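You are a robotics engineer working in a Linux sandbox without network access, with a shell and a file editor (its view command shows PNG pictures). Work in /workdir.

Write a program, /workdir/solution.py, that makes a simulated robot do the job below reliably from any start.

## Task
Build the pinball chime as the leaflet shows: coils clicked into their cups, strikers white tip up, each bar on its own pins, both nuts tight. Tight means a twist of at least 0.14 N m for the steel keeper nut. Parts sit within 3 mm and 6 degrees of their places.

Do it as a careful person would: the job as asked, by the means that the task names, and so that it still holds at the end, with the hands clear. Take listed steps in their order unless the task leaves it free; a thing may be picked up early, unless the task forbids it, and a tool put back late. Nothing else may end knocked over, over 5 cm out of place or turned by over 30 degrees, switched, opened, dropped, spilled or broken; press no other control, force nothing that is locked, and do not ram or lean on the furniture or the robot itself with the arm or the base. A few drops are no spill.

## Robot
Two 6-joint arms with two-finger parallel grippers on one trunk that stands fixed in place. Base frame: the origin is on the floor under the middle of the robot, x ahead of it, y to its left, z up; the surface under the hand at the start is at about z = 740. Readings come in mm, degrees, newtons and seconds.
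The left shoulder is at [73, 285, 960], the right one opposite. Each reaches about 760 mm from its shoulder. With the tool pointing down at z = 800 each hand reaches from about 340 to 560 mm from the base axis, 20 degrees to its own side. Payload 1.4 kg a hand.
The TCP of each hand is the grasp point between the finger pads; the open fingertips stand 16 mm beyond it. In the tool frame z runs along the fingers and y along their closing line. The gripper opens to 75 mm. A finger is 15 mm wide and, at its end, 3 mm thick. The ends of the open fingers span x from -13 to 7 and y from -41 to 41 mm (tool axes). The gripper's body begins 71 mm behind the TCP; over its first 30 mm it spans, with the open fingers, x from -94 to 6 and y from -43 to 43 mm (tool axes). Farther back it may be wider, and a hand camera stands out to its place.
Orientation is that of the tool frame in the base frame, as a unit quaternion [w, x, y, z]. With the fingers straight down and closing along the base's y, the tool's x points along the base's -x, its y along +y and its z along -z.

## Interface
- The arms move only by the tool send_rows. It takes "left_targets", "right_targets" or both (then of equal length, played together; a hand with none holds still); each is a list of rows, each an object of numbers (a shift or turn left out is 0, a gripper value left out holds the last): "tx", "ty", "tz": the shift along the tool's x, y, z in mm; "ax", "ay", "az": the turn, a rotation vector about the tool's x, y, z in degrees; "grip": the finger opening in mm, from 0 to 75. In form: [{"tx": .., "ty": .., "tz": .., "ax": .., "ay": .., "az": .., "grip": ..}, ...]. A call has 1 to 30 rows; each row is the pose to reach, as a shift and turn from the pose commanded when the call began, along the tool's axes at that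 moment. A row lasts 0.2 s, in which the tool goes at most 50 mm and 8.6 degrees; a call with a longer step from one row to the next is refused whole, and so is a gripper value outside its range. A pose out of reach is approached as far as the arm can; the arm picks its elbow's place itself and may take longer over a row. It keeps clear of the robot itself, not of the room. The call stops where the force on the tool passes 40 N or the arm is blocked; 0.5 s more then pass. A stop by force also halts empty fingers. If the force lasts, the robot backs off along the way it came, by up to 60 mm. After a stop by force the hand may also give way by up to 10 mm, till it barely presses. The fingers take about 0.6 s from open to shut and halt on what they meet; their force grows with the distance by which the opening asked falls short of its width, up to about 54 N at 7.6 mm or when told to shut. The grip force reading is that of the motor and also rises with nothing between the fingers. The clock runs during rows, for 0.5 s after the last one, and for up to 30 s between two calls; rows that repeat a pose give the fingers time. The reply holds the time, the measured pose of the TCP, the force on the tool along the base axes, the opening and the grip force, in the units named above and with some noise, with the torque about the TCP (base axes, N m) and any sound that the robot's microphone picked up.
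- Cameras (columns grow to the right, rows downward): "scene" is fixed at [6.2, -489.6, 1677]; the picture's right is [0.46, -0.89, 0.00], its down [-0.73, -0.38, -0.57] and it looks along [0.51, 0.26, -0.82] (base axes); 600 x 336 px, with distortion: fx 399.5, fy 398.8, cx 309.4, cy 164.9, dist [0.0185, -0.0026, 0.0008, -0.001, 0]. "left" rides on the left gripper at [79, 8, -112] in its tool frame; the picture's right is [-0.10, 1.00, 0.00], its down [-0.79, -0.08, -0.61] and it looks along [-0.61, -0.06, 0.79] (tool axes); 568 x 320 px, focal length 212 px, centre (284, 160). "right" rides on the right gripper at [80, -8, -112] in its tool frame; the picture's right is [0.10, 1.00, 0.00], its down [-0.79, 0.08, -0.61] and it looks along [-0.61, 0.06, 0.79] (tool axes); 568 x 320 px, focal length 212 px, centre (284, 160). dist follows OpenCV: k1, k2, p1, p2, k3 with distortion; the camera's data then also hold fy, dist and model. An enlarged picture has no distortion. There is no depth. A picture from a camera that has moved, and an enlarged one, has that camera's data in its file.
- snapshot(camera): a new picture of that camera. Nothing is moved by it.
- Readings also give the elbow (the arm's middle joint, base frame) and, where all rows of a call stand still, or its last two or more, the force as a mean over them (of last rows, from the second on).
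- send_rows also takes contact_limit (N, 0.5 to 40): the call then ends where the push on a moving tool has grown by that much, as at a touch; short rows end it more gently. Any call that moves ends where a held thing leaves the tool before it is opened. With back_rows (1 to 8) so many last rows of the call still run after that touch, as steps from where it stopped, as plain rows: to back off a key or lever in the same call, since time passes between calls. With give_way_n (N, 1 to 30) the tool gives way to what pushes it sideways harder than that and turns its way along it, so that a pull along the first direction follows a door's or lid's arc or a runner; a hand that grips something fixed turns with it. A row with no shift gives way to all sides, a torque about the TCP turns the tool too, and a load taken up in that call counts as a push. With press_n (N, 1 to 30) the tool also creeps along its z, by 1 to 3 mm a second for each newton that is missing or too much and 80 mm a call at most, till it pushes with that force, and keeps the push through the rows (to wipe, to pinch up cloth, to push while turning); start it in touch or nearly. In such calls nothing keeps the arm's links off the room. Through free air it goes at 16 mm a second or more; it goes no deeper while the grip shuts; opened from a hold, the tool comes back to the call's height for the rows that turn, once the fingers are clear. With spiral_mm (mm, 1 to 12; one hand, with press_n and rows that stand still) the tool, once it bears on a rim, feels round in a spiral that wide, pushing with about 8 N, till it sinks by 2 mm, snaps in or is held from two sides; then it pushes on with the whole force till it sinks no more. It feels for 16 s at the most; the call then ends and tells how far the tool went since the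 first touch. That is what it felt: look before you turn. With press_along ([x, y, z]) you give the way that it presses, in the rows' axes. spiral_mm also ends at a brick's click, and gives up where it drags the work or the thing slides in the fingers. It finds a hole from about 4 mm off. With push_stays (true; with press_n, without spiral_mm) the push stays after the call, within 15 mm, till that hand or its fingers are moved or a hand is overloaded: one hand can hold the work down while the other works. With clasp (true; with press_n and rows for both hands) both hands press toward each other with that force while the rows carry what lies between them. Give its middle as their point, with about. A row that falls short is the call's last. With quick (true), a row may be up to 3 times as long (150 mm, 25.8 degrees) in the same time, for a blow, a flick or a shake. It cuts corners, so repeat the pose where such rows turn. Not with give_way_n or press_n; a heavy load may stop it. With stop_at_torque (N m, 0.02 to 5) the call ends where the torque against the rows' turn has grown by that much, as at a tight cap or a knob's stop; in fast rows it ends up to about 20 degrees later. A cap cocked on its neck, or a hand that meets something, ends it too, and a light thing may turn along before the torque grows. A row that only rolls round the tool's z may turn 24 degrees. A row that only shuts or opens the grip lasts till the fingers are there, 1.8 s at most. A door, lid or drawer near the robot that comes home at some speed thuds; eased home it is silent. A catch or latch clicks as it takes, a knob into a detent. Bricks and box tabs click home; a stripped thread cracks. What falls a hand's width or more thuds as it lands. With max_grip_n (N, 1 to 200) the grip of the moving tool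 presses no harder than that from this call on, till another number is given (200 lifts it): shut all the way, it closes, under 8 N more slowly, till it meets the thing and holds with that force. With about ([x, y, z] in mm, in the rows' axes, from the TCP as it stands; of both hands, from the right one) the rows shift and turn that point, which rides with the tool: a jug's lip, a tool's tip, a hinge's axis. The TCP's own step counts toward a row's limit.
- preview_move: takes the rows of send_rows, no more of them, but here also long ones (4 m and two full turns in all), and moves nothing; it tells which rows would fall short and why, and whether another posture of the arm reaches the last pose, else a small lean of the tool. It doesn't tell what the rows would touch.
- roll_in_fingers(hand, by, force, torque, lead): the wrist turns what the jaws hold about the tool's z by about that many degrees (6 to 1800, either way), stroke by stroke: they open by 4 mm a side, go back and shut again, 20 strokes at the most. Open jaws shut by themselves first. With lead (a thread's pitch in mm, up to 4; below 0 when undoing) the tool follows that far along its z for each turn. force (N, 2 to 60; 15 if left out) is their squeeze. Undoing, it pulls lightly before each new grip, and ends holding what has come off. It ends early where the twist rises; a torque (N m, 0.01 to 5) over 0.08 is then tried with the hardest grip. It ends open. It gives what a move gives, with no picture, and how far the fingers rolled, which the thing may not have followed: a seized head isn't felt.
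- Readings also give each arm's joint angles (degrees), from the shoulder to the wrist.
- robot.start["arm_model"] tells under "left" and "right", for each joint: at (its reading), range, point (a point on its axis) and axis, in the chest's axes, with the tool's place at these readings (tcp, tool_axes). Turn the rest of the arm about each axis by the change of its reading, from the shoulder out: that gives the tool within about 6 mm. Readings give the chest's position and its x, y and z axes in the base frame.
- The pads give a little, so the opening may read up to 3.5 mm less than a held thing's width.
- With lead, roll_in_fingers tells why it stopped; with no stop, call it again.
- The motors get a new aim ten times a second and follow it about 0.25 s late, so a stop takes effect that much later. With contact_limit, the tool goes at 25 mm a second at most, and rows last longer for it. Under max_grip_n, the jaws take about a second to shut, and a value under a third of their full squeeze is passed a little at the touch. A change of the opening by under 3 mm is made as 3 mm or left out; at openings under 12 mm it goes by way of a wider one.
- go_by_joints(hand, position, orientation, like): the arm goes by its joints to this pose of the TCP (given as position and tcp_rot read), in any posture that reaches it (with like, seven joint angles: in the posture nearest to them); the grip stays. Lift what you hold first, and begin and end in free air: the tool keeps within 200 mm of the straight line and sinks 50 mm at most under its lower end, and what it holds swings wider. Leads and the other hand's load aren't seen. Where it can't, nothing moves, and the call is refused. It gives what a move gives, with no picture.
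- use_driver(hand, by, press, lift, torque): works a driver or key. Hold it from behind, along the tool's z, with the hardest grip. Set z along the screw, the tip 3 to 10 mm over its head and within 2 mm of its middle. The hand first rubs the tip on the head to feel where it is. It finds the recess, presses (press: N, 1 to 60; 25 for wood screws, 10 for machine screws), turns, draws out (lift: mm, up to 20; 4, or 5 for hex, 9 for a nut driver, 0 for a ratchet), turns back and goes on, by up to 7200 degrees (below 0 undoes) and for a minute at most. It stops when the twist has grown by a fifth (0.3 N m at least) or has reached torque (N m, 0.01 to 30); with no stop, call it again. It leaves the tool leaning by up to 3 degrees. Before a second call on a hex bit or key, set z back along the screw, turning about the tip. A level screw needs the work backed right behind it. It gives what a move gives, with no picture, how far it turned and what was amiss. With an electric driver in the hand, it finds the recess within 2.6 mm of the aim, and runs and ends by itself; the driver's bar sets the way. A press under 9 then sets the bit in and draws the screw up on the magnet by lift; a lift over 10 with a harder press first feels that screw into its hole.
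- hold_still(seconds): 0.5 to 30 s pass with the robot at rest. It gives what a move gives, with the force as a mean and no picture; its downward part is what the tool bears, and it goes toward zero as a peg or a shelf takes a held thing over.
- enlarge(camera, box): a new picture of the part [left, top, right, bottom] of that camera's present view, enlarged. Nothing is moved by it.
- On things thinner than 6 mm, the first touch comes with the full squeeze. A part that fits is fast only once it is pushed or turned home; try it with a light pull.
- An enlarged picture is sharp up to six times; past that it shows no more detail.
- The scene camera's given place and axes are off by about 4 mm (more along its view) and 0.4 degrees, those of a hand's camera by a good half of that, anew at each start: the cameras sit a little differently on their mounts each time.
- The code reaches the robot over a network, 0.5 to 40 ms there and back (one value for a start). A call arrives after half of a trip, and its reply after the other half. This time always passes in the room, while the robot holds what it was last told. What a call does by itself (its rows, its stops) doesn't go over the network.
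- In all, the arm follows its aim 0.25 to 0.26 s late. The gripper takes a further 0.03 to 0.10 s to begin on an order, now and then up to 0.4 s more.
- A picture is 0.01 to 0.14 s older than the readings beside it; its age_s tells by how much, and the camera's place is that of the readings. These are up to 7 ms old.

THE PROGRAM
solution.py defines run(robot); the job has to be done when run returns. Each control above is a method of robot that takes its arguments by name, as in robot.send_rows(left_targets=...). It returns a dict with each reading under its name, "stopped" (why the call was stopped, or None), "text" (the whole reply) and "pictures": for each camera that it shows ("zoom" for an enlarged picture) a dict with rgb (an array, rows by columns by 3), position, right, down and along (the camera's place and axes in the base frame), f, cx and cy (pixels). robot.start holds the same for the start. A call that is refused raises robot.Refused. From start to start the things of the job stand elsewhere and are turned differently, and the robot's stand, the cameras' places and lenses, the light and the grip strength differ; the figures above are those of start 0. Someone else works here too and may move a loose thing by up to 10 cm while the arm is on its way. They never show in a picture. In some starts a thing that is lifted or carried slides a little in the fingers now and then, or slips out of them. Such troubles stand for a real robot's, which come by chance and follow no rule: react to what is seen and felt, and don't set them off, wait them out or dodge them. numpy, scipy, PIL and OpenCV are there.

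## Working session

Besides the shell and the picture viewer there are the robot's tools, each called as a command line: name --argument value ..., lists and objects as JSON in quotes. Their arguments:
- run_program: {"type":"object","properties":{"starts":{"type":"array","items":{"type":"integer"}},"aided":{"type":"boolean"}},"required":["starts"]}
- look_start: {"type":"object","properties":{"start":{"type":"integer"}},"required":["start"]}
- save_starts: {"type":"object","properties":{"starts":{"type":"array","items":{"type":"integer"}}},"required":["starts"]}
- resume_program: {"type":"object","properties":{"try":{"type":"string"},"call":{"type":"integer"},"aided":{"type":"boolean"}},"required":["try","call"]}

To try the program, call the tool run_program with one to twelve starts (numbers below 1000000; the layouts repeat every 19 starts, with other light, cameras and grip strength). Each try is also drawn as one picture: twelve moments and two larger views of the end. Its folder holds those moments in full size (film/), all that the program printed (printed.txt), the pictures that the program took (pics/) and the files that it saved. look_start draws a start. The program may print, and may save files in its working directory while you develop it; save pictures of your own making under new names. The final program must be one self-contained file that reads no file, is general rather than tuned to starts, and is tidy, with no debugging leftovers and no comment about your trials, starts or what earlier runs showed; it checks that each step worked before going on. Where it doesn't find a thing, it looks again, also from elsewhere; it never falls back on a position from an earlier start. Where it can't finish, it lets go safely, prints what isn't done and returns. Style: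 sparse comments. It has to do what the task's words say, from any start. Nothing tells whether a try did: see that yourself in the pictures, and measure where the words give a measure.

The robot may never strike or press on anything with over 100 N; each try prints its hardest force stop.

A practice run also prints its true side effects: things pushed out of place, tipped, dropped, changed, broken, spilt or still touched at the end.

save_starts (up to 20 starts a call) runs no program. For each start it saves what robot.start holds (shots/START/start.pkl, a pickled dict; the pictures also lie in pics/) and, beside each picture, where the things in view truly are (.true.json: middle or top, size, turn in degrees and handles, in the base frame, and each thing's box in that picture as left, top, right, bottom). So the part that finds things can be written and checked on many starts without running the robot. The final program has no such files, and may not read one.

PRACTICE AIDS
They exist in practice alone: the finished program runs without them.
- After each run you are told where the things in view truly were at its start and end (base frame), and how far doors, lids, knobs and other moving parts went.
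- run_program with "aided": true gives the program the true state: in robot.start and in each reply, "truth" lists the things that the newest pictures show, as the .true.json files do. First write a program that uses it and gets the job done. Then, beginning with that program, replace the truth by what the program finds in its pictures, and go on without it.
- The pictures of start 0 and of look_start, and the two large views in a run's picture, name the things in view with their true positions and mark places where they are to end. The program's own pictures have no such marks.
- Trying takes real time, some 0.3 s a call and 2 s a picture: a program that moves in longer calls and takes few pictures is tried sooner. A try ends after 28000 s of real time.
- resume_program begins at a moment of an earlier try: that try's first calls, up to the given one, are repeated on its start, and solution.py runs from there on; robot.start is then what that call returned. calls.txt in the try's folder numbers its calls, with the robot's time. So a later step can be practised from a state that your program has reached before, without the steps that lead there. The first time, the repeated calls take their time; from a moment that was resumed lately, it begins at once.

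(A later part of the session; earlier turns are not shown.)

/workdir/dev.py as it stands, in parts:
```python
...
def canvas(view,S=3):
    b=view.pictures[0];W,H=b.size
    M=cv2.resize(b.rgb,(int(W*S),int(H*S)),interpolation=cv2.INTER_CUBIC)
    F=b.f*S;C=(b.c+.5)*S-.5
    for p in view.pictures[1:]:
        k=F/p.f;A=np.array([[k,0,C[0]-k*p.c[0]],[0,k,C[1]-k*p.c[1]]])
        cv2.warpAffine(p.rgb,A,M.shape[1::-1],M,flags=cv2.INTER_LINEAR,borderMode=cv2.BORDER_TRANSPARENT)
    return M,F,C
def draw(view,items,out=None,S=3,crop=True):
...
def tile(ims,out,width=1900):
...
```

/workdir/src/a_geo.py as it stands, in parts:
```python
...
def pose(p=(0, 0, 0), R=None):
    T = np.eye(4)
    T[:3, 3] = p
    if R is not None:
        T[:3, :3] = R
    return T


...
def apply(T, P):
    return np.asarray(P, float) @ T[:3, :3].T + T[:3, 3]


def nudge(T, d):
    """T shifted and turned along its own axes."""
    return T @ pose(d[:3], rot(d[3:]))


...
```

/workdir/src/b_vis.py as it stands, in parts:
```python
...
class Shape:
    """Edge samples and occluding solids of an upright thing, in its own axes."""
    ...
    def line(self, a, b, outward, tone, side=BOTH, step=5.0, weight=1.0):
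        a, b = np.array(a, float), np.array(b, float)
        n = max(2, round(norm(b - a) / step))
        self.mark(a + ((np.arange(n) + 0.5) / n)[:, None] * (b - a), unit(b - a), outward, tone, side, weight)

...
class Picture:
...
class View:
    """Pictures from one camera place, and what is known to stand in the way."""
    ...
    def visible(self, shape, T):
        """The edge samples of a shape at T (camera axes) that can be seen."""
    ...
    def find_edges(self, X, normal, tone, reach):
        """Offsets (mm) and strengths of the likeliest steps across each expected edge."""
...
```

View /workdir/tmp/a.png

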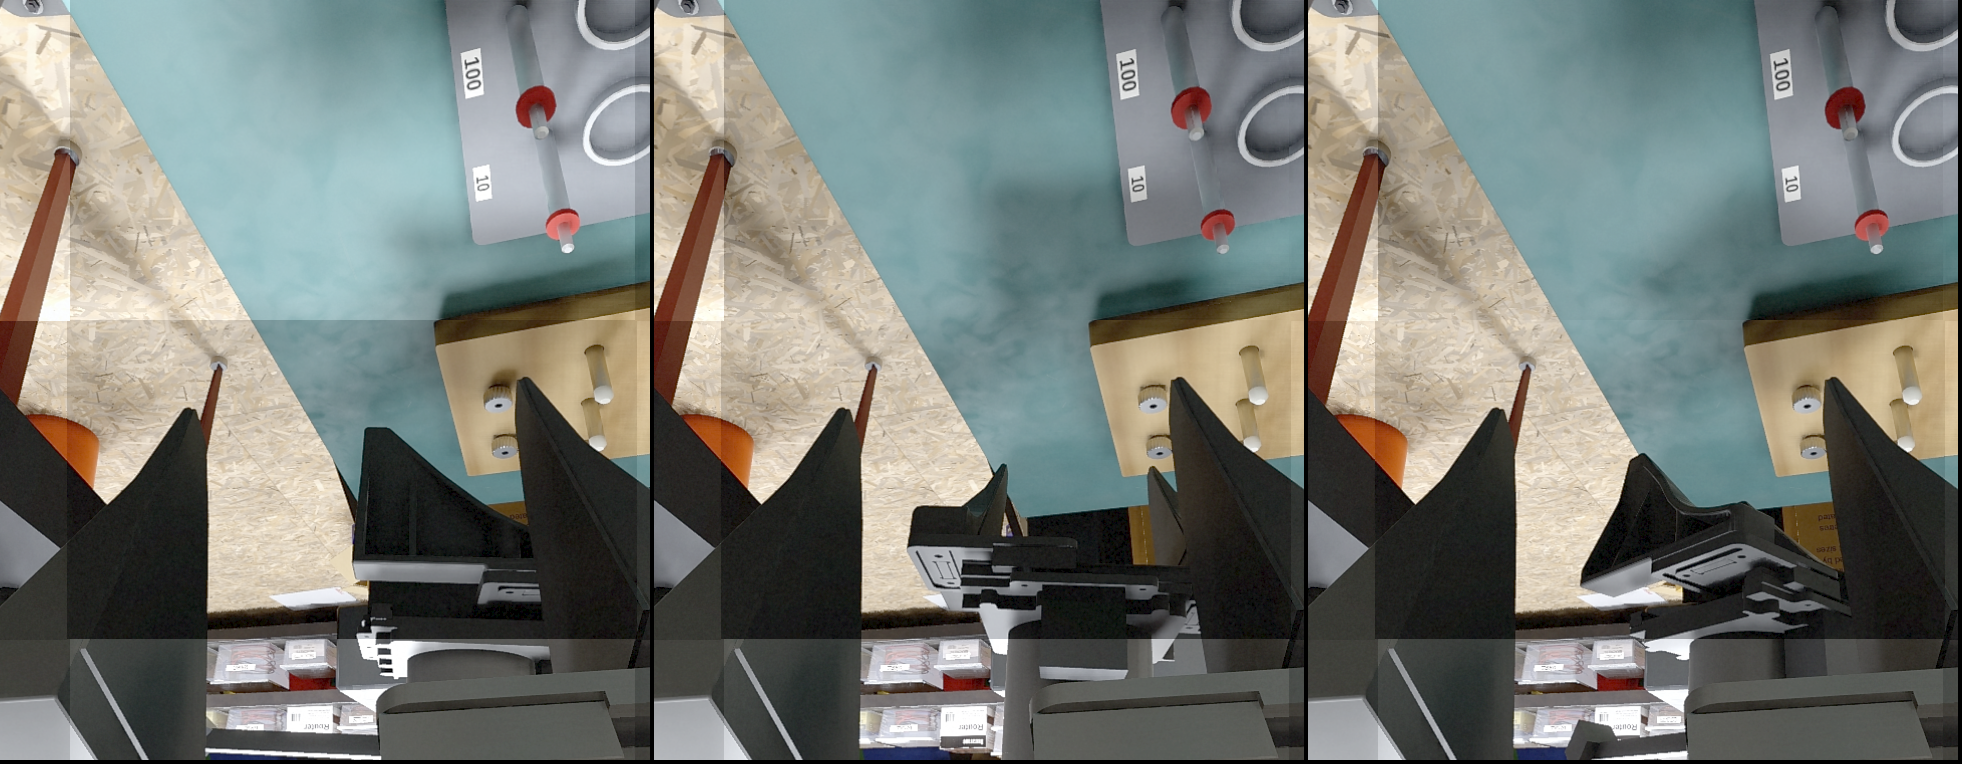

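View /workdir/tmp/b.png

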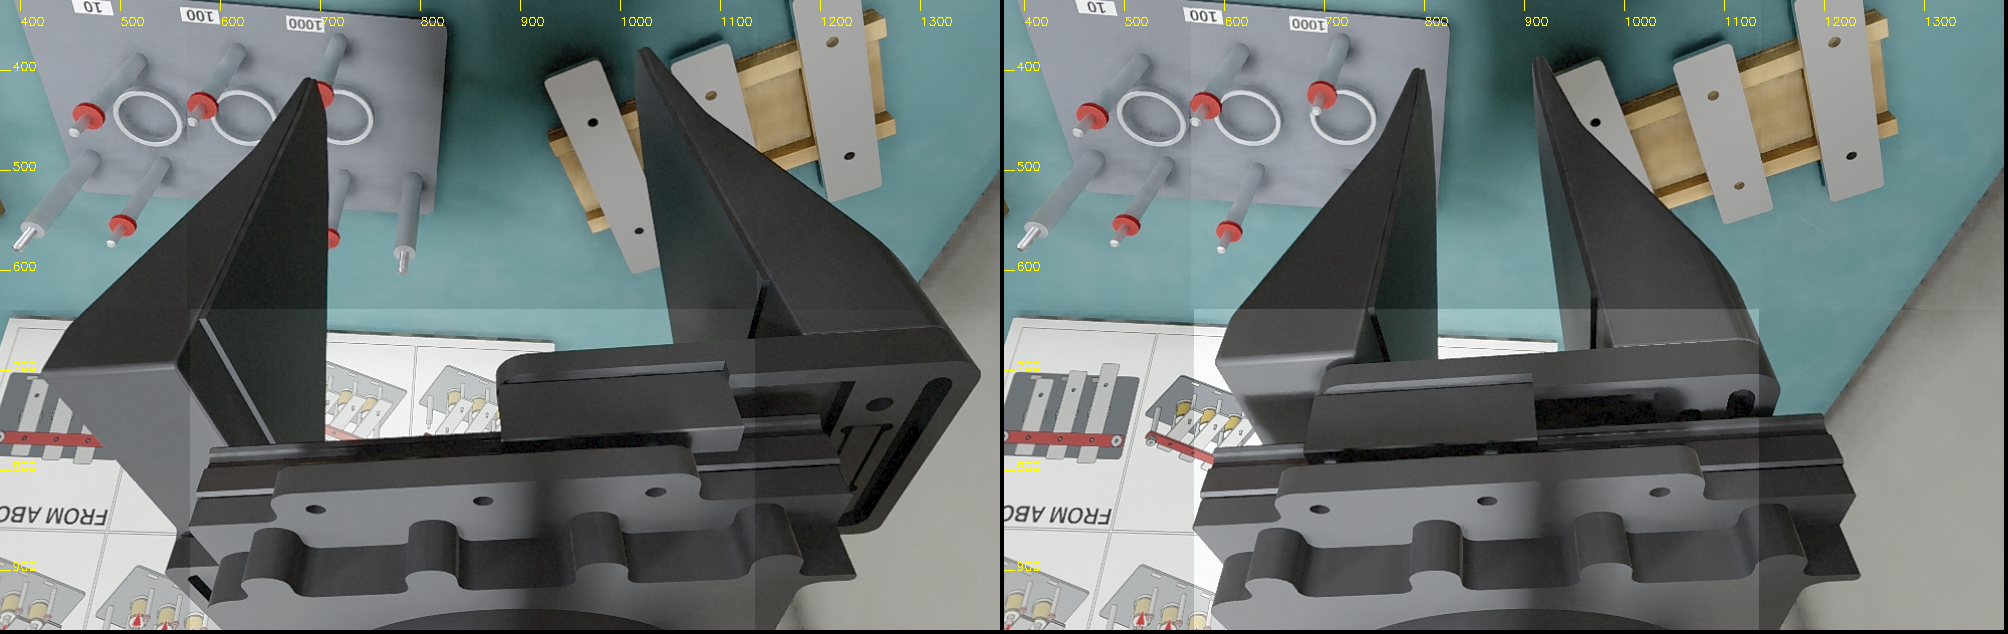

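```bash
cd /workdir; cat > f2.py <<'EOF'
from dev import *
log=pickle.load(open('runs/005_start2/log.pkl','rb'))
def tcp(r,h):
    q=r[h+'_tcp_rot'];return pose(r[h+'_position'],Rotation.from_quat(q[1:]+q[:1]).as_matrix())
for h in ('left','right'):
    Ms=[]
    for i in range(19):
        s=pickle.load(open(f'shots/{i}/start.pkl','rb'))
        Ms.append(gap(np.eye(4),inv(tcp(s,h))@Picture(s['pictures'][h]).pose))
        f=s['pictures'][h]['f']
        print(f,end=' ')
    print(h,np.mean(Ms,0),np.std(Ms,0))
    if h=='left': M=nudge(np.eye(4),np.mean(Ms,0))
def ray(u): return M[:3,:3]@np.array([(u[0]+.5-852)/637.5,(u[1]+.5-480)/637.5,1])
def tri(u,v,s):
    a,b=ray(u),ray(v);t=np.linalg.lstsq(np.c_[a,-b],np.array([0,s*25,0.]),rcond=None)[0]
    return M[:3,3]+a*t[0],M[:3,3]+b*t[1]
for n,u,v,s in (('tipA',(688,408),(795,399),-1),('tipB',(1025,378),(915,387),1),('outA',(423,701),(592,690),-1),('inA',(557,690),(728,685),-1),('outB',(1360,704),(1156,718),1),('kneeA',(447,660),(607,645),-1),('step',(581,649),(746,640),-1)):
    print(n,*tri(u,v,s))
def on(u,y):
    a=ray(u);return M[:3,3]+a*(y-M[1,3])/a[1]
for u in [(692,408),(699,415),(704,435),(707,470),(707,520),(707,600),(706,770),(680,440),(640,520),(600,605),(560,690)]: print(u,on(u,-37.5))
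for u in [(1018,380),(1015,395),(1016,430),(1024,490),(1035,570),(1052,675),(1040,410),(1100,520),(1183,663)]: print(u,on(u,37.5))
EOF
python3 f2.py
python3 - <<'EOF'
import sys; sys.path.insert(0,'/workdir')
from dev import *
log=pickle.load(open('/workdir/runs/005_start2/log.pkl','rb'))
ims=[]
for i in (3,4,9):
    M,F,C=canvas(View([Picture(p) for p in log[i]['pics']]))
    M=(255*(M/255.)**0.5).astype(np.uint8)
    for x in ((640,960) if i<9 else (790,)): ims.append(cv2.resize(M[365:505,x:x+125],None,fx=3,fy=3,interpolation=cv2.INTER_CUBIC))
tile(ims,'/workdir/tmp/a.png',2000)
EOF
```

```text
212.5 212.5 212.5 212.5 212.5 212.5 212.5 212.5 212.5 212.5 212.5 212.5 212.5 212.5 212.5 212.5 212.5 212.5 212.5 left [  79.53    7.76 -111.95  -28.46  -31.37   91.78] [0.17 0.18 0.16 0.1  0.07 0.06]
212.5 212.5 212.5 212.5 212.5 212.5 212.5 212.5 212.5 212.5 212.5 212.5 212.5 212.5 212.5 212.5 212.5 212.5 212.5 right [  79.34   -7.57 -111.72  -30.58  -27.73   81.1 ] [0.37 0.49 0.18 0.08 0.07 0.07]
tipA [  6.39 -37.4   14.79] [  6.36 -12.4   14.77]
tipB [ 5.45 40.19 16.91] [ 5.54 15.19 16.96]
outA [  4.7  -61.44 -58.99] [  4.78 -36.44 -58.89]
inA [  4.06 -42.16 -58.03] [  3.66 -17.18 -58.6 ]
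outB [  2.66  64.1  -66.12] [  2.48  39.11 -66.42]
kneeA [  4.96 -61.29 -52.15] [  5.42 -36.31 -51.61]
step [  5.57 -40.08 -52.17] [  5.44 -15.08 -52.33]
(692, 408) [  4.62 -37.5   17.71]
(699, 415) [  0.5  -37.5   21.16]
(704, 435) [ -5.04 -37.5   20.62]
(707, 470) [-12.13 -37.5   15.47]
(707, 520) [-19.83 -37.5    5.32]
(707, 600) [-31.52 -37.5  -10.08]
(706, 770) [-53.32 -37.5  -40.04]
(680, 440) [  4.59 -37.5    4.3 ]
(640, 520) [  7.67 -37.5  -25.75]
(600, 605) [  9.29 -37.5  -47.07]
(560, 690) [ 10.48 -37.5  -62.64]
(1018, 380) [ 7.81 37.5  12.19]
(1015, 395) [ 2.94 37.5  14.03]
(1016, 430) [-4.43 37.5  10.78]
(1024, 490) [-13.08  37.5   -0.51]
(1035, 570) [-23.73  37.5  -14.95]
(1052, 675) [-34.66  37.5  -33.84]
(1040, 410) [11.93 37.5  -7.02]
(1100, 520) [ 15.38  37.5  -42.8 ]
(1183, 663) [ 18.98  37.5  -69.99]
```

View /workdir/tmp/a.png

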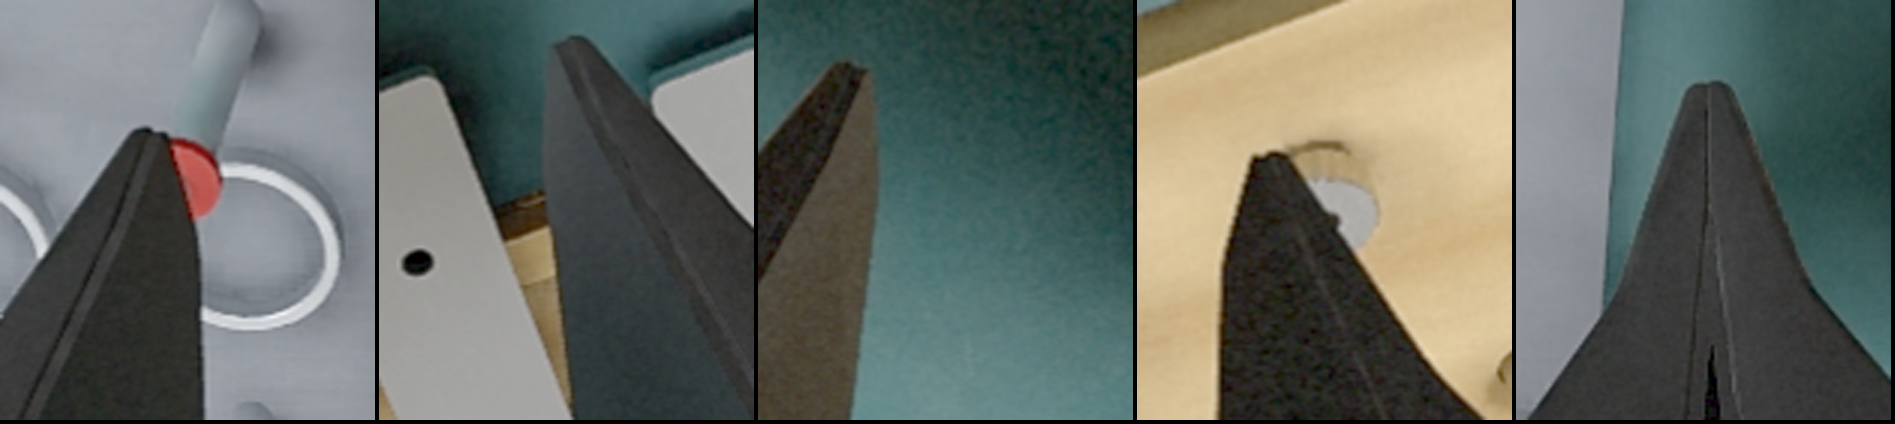

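```bash
cd /workdir; cat > f3.py <<'EOF'
from dev import *
from scipy.optimize import least_squares
log=pickle.load(open('runs/005_start2/log.pkl','rb'))
MN={'left':nudge(np.eye(4),[79.5,7.7,-111.9,-28.46,-31.37,91.78]),'right':nudge(np.eye(4),[79.5,-7.7,-111.9,-30.58,-27.73,81.1])}
def build(g,w):
    s=Shape()
    for k in (-1,1):
        def P(x,u,z): return (x,k*(w/2+u),z)
        s.line(P(g['x0'],g['u0'],13),P(g['x0'],g['u1'],-5),(0,k,0),DARK,step=1.5)
        s.line(P(g['x1'],g['u2'],-12),P(g['x1'],g['u3'],-45),(0,k,0),DARK,step=3)
        s.line(P(g['x0'],1.0,g['zt']),P(g['x0'],1.6,g['zt']),(0,0,1),DARK,step=.15,weight=3)
        if w>40:
            s.line(P(g['xa'],0,5),P(g['xb'],0,-10),(0,-k,0),DARK,step=2)
            s.line(P(g['xb'],0,-10),P(g['xc'],0,-30),(0,-k,0),DARK,step=3)
    return s
g=dict(x0=5.9,x1=5.3,u0=2.6,u1=6,u2=9,u3=23,zt=16,xa=-14,xb=-24,xc=-39)
cases=[(l['hand'],l['r'][l['hand']+'_grip_width'],View([Picture(p) for p in l['pics']])) for l in log[3:]]
off={'left':np.array([0,1.3,0.]),'right':np.zeros(3)}
for h in off:
    f=Fit([c[2] for c in cases if c[0]==h][0],build(g,75),inv(MN[h]),(3,3,3,.01,.01,.01),4);off[h]=gap(inv(MN[h]),f.T)[:3];print(h,off[h],f.score)
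keys=list(g)
for it in range(6):
    obs=[]
    for h,w,v in cases:
        T=inv(MN[h])@pose(off[h]);sh=build(g,w)
        k,P,X,n,tone,wt=v.visible(sh,T);o,st,gr=v.find_edges(X,n,tone,max(3*.6**it,.8))
        j=(st*np.exp(-.5*(o/max(2*.6**it,.4))**2)).argmax(1);a=o[np.arange(len(j)),j];ok=st[np.arange(len(j)),j]>.5
        obs.append((h,w,k[ok],n[ok],(np.sum(n*X[:,:2],1)/X[:,2]+a/X[:,2])[ok]))
    x0=np.r_[[g[k] for k in keys],off['left'],off['right']]
    def res(x):
        gg=dict(zip(keys,x));oo={'left':x[-6:-3],'right':x[-3:]};out=[]
        for h,w,k,n,t in obs:
            X=apply(inv(MN[h])@pose(oo[h]),build(gg,w).marks[k,:3]);out.append((np.sum(n*X[:,:2],1)/X[:,2]-t)*X[:,2])
        return np.r_[np.concatenate(out),(x-x0)*.03,(gg['zt']-16)*9,(gg['x0']-5.9)*9]
    r=least_squares(res,x0,loss='soft_l1',f_scale=.2);g=dict(zip(keys,r.x));off={'left':r.x[-6:-3],'right':r.x[-3:]}
print({k:round(float(v),2) for k,v in g.items()},off,np.std(r.fun))
tile([draw(v,[(build(g,w),inv(MN[h])@pose(off[h]))]) for h,w,v in cases],'tmp/a.png')
for h in off:
    A=[]
    for i in range(19):
        s=pickle.load(open(f'shots/{i}/start.pkl','rb'))
        f=Fit(View([Picture(s['pictures'][h])]),build(g,75),inv(MN[h]),(3,3,3,.01,.01,.01),5);A.append(np.r_[gap(inv(MN[h]),f.T)[:3],f.score])
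    A=np.array(A);print(h,A.T,A[A[:,3]>.6].mean(0),A[A[:,3]>.6].std(0))
EOF
python3 f3.py
```

```text
left [-0.68  1.23  1.06] 0.6637299806907385
right [-2.65 -3.14  0.28] 0.6476294517309854
{'x0': 5.9, 'x1': 6.09, 'u0': 2.25, 'u1': 5.55, 'u2': 7.07, 'u3': 20.9, 'zt': 16.0, 'xa': -19.24, 'xb': -28.31, 'xc': -41.28} {'left': array([ 1.5 ,  1.28, -2.56]), 'right': array([-0.52, -3.08, -3.11])} 0.2372552576430693
left [[ 3.17  0.87  0.99  2.78 -1.38  4.38  2.7   7.5   0.7  -0.88  2.86  2.64  3.08 -0.75 -1.12  1.4   0.91 -0.14  2.44]
 [-2.49  1.34  1.31  0.47  1.87 -0.26  0.58  0.66 -0.7  -0.03  0.52  0.21 -0.02  0.48  0.8   1.59 -0.42 -0.32 -1.24]
 [-6.57 -6.24 -3.05 -4.86 -3.63 -3.82 -7.39 -8.68 -4.41 -3.73 -7.74 -8.54 -3.77 -2.16 -7.69 -2.8  -4.03 -6.88 -3.36]
 [ 0.89  0.94  0.96  0.93  0.96  0.94  0.93  0.93  0.9   0.92  0.91  0.94  0.96  0.94  0.94  0.92  0.93  0.97  0.97]] [ 1.69  0.23 -5.23  0.94] [2.13 1.01 2.05 0.02]
right [[ -0.36   2.94  -0.88   1.37   2.29   1.9    2.46   0.72   0.09   4.34   4.49  -0.48  -0.26  -2.35  -3.92   1.84   4.31   2.07   0.84]
 [  0.43  -1.22  -3.04   1.36   0.24  -1.29  -3.9   -0.39  -0.71  -1.95  -2.13  -0.08  -1.14   1.02  -0.06  -0.11  -0.22   0.02  -0.92]
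 [ -3.43  -9.18  -3.97  -5.23  -5.82  -3.41  -7.67 -10.79  -4.31  -4.84  -4.3   -5.52  -0.22  -4.04  -5.46  -5.05  -3.81  -6.37  -4.1 ]
 [  0.93   0.95   0.95   0.96   0.97   0.96   0.9    0.9    0.92   0.94   0.94   0.91   0.9    0.92   0.9    0.9    0.97   0.95   0.93]] [ 1.13 -0.74 -5.13  0.93] [2.17 1.29 2.22 0.02]
```

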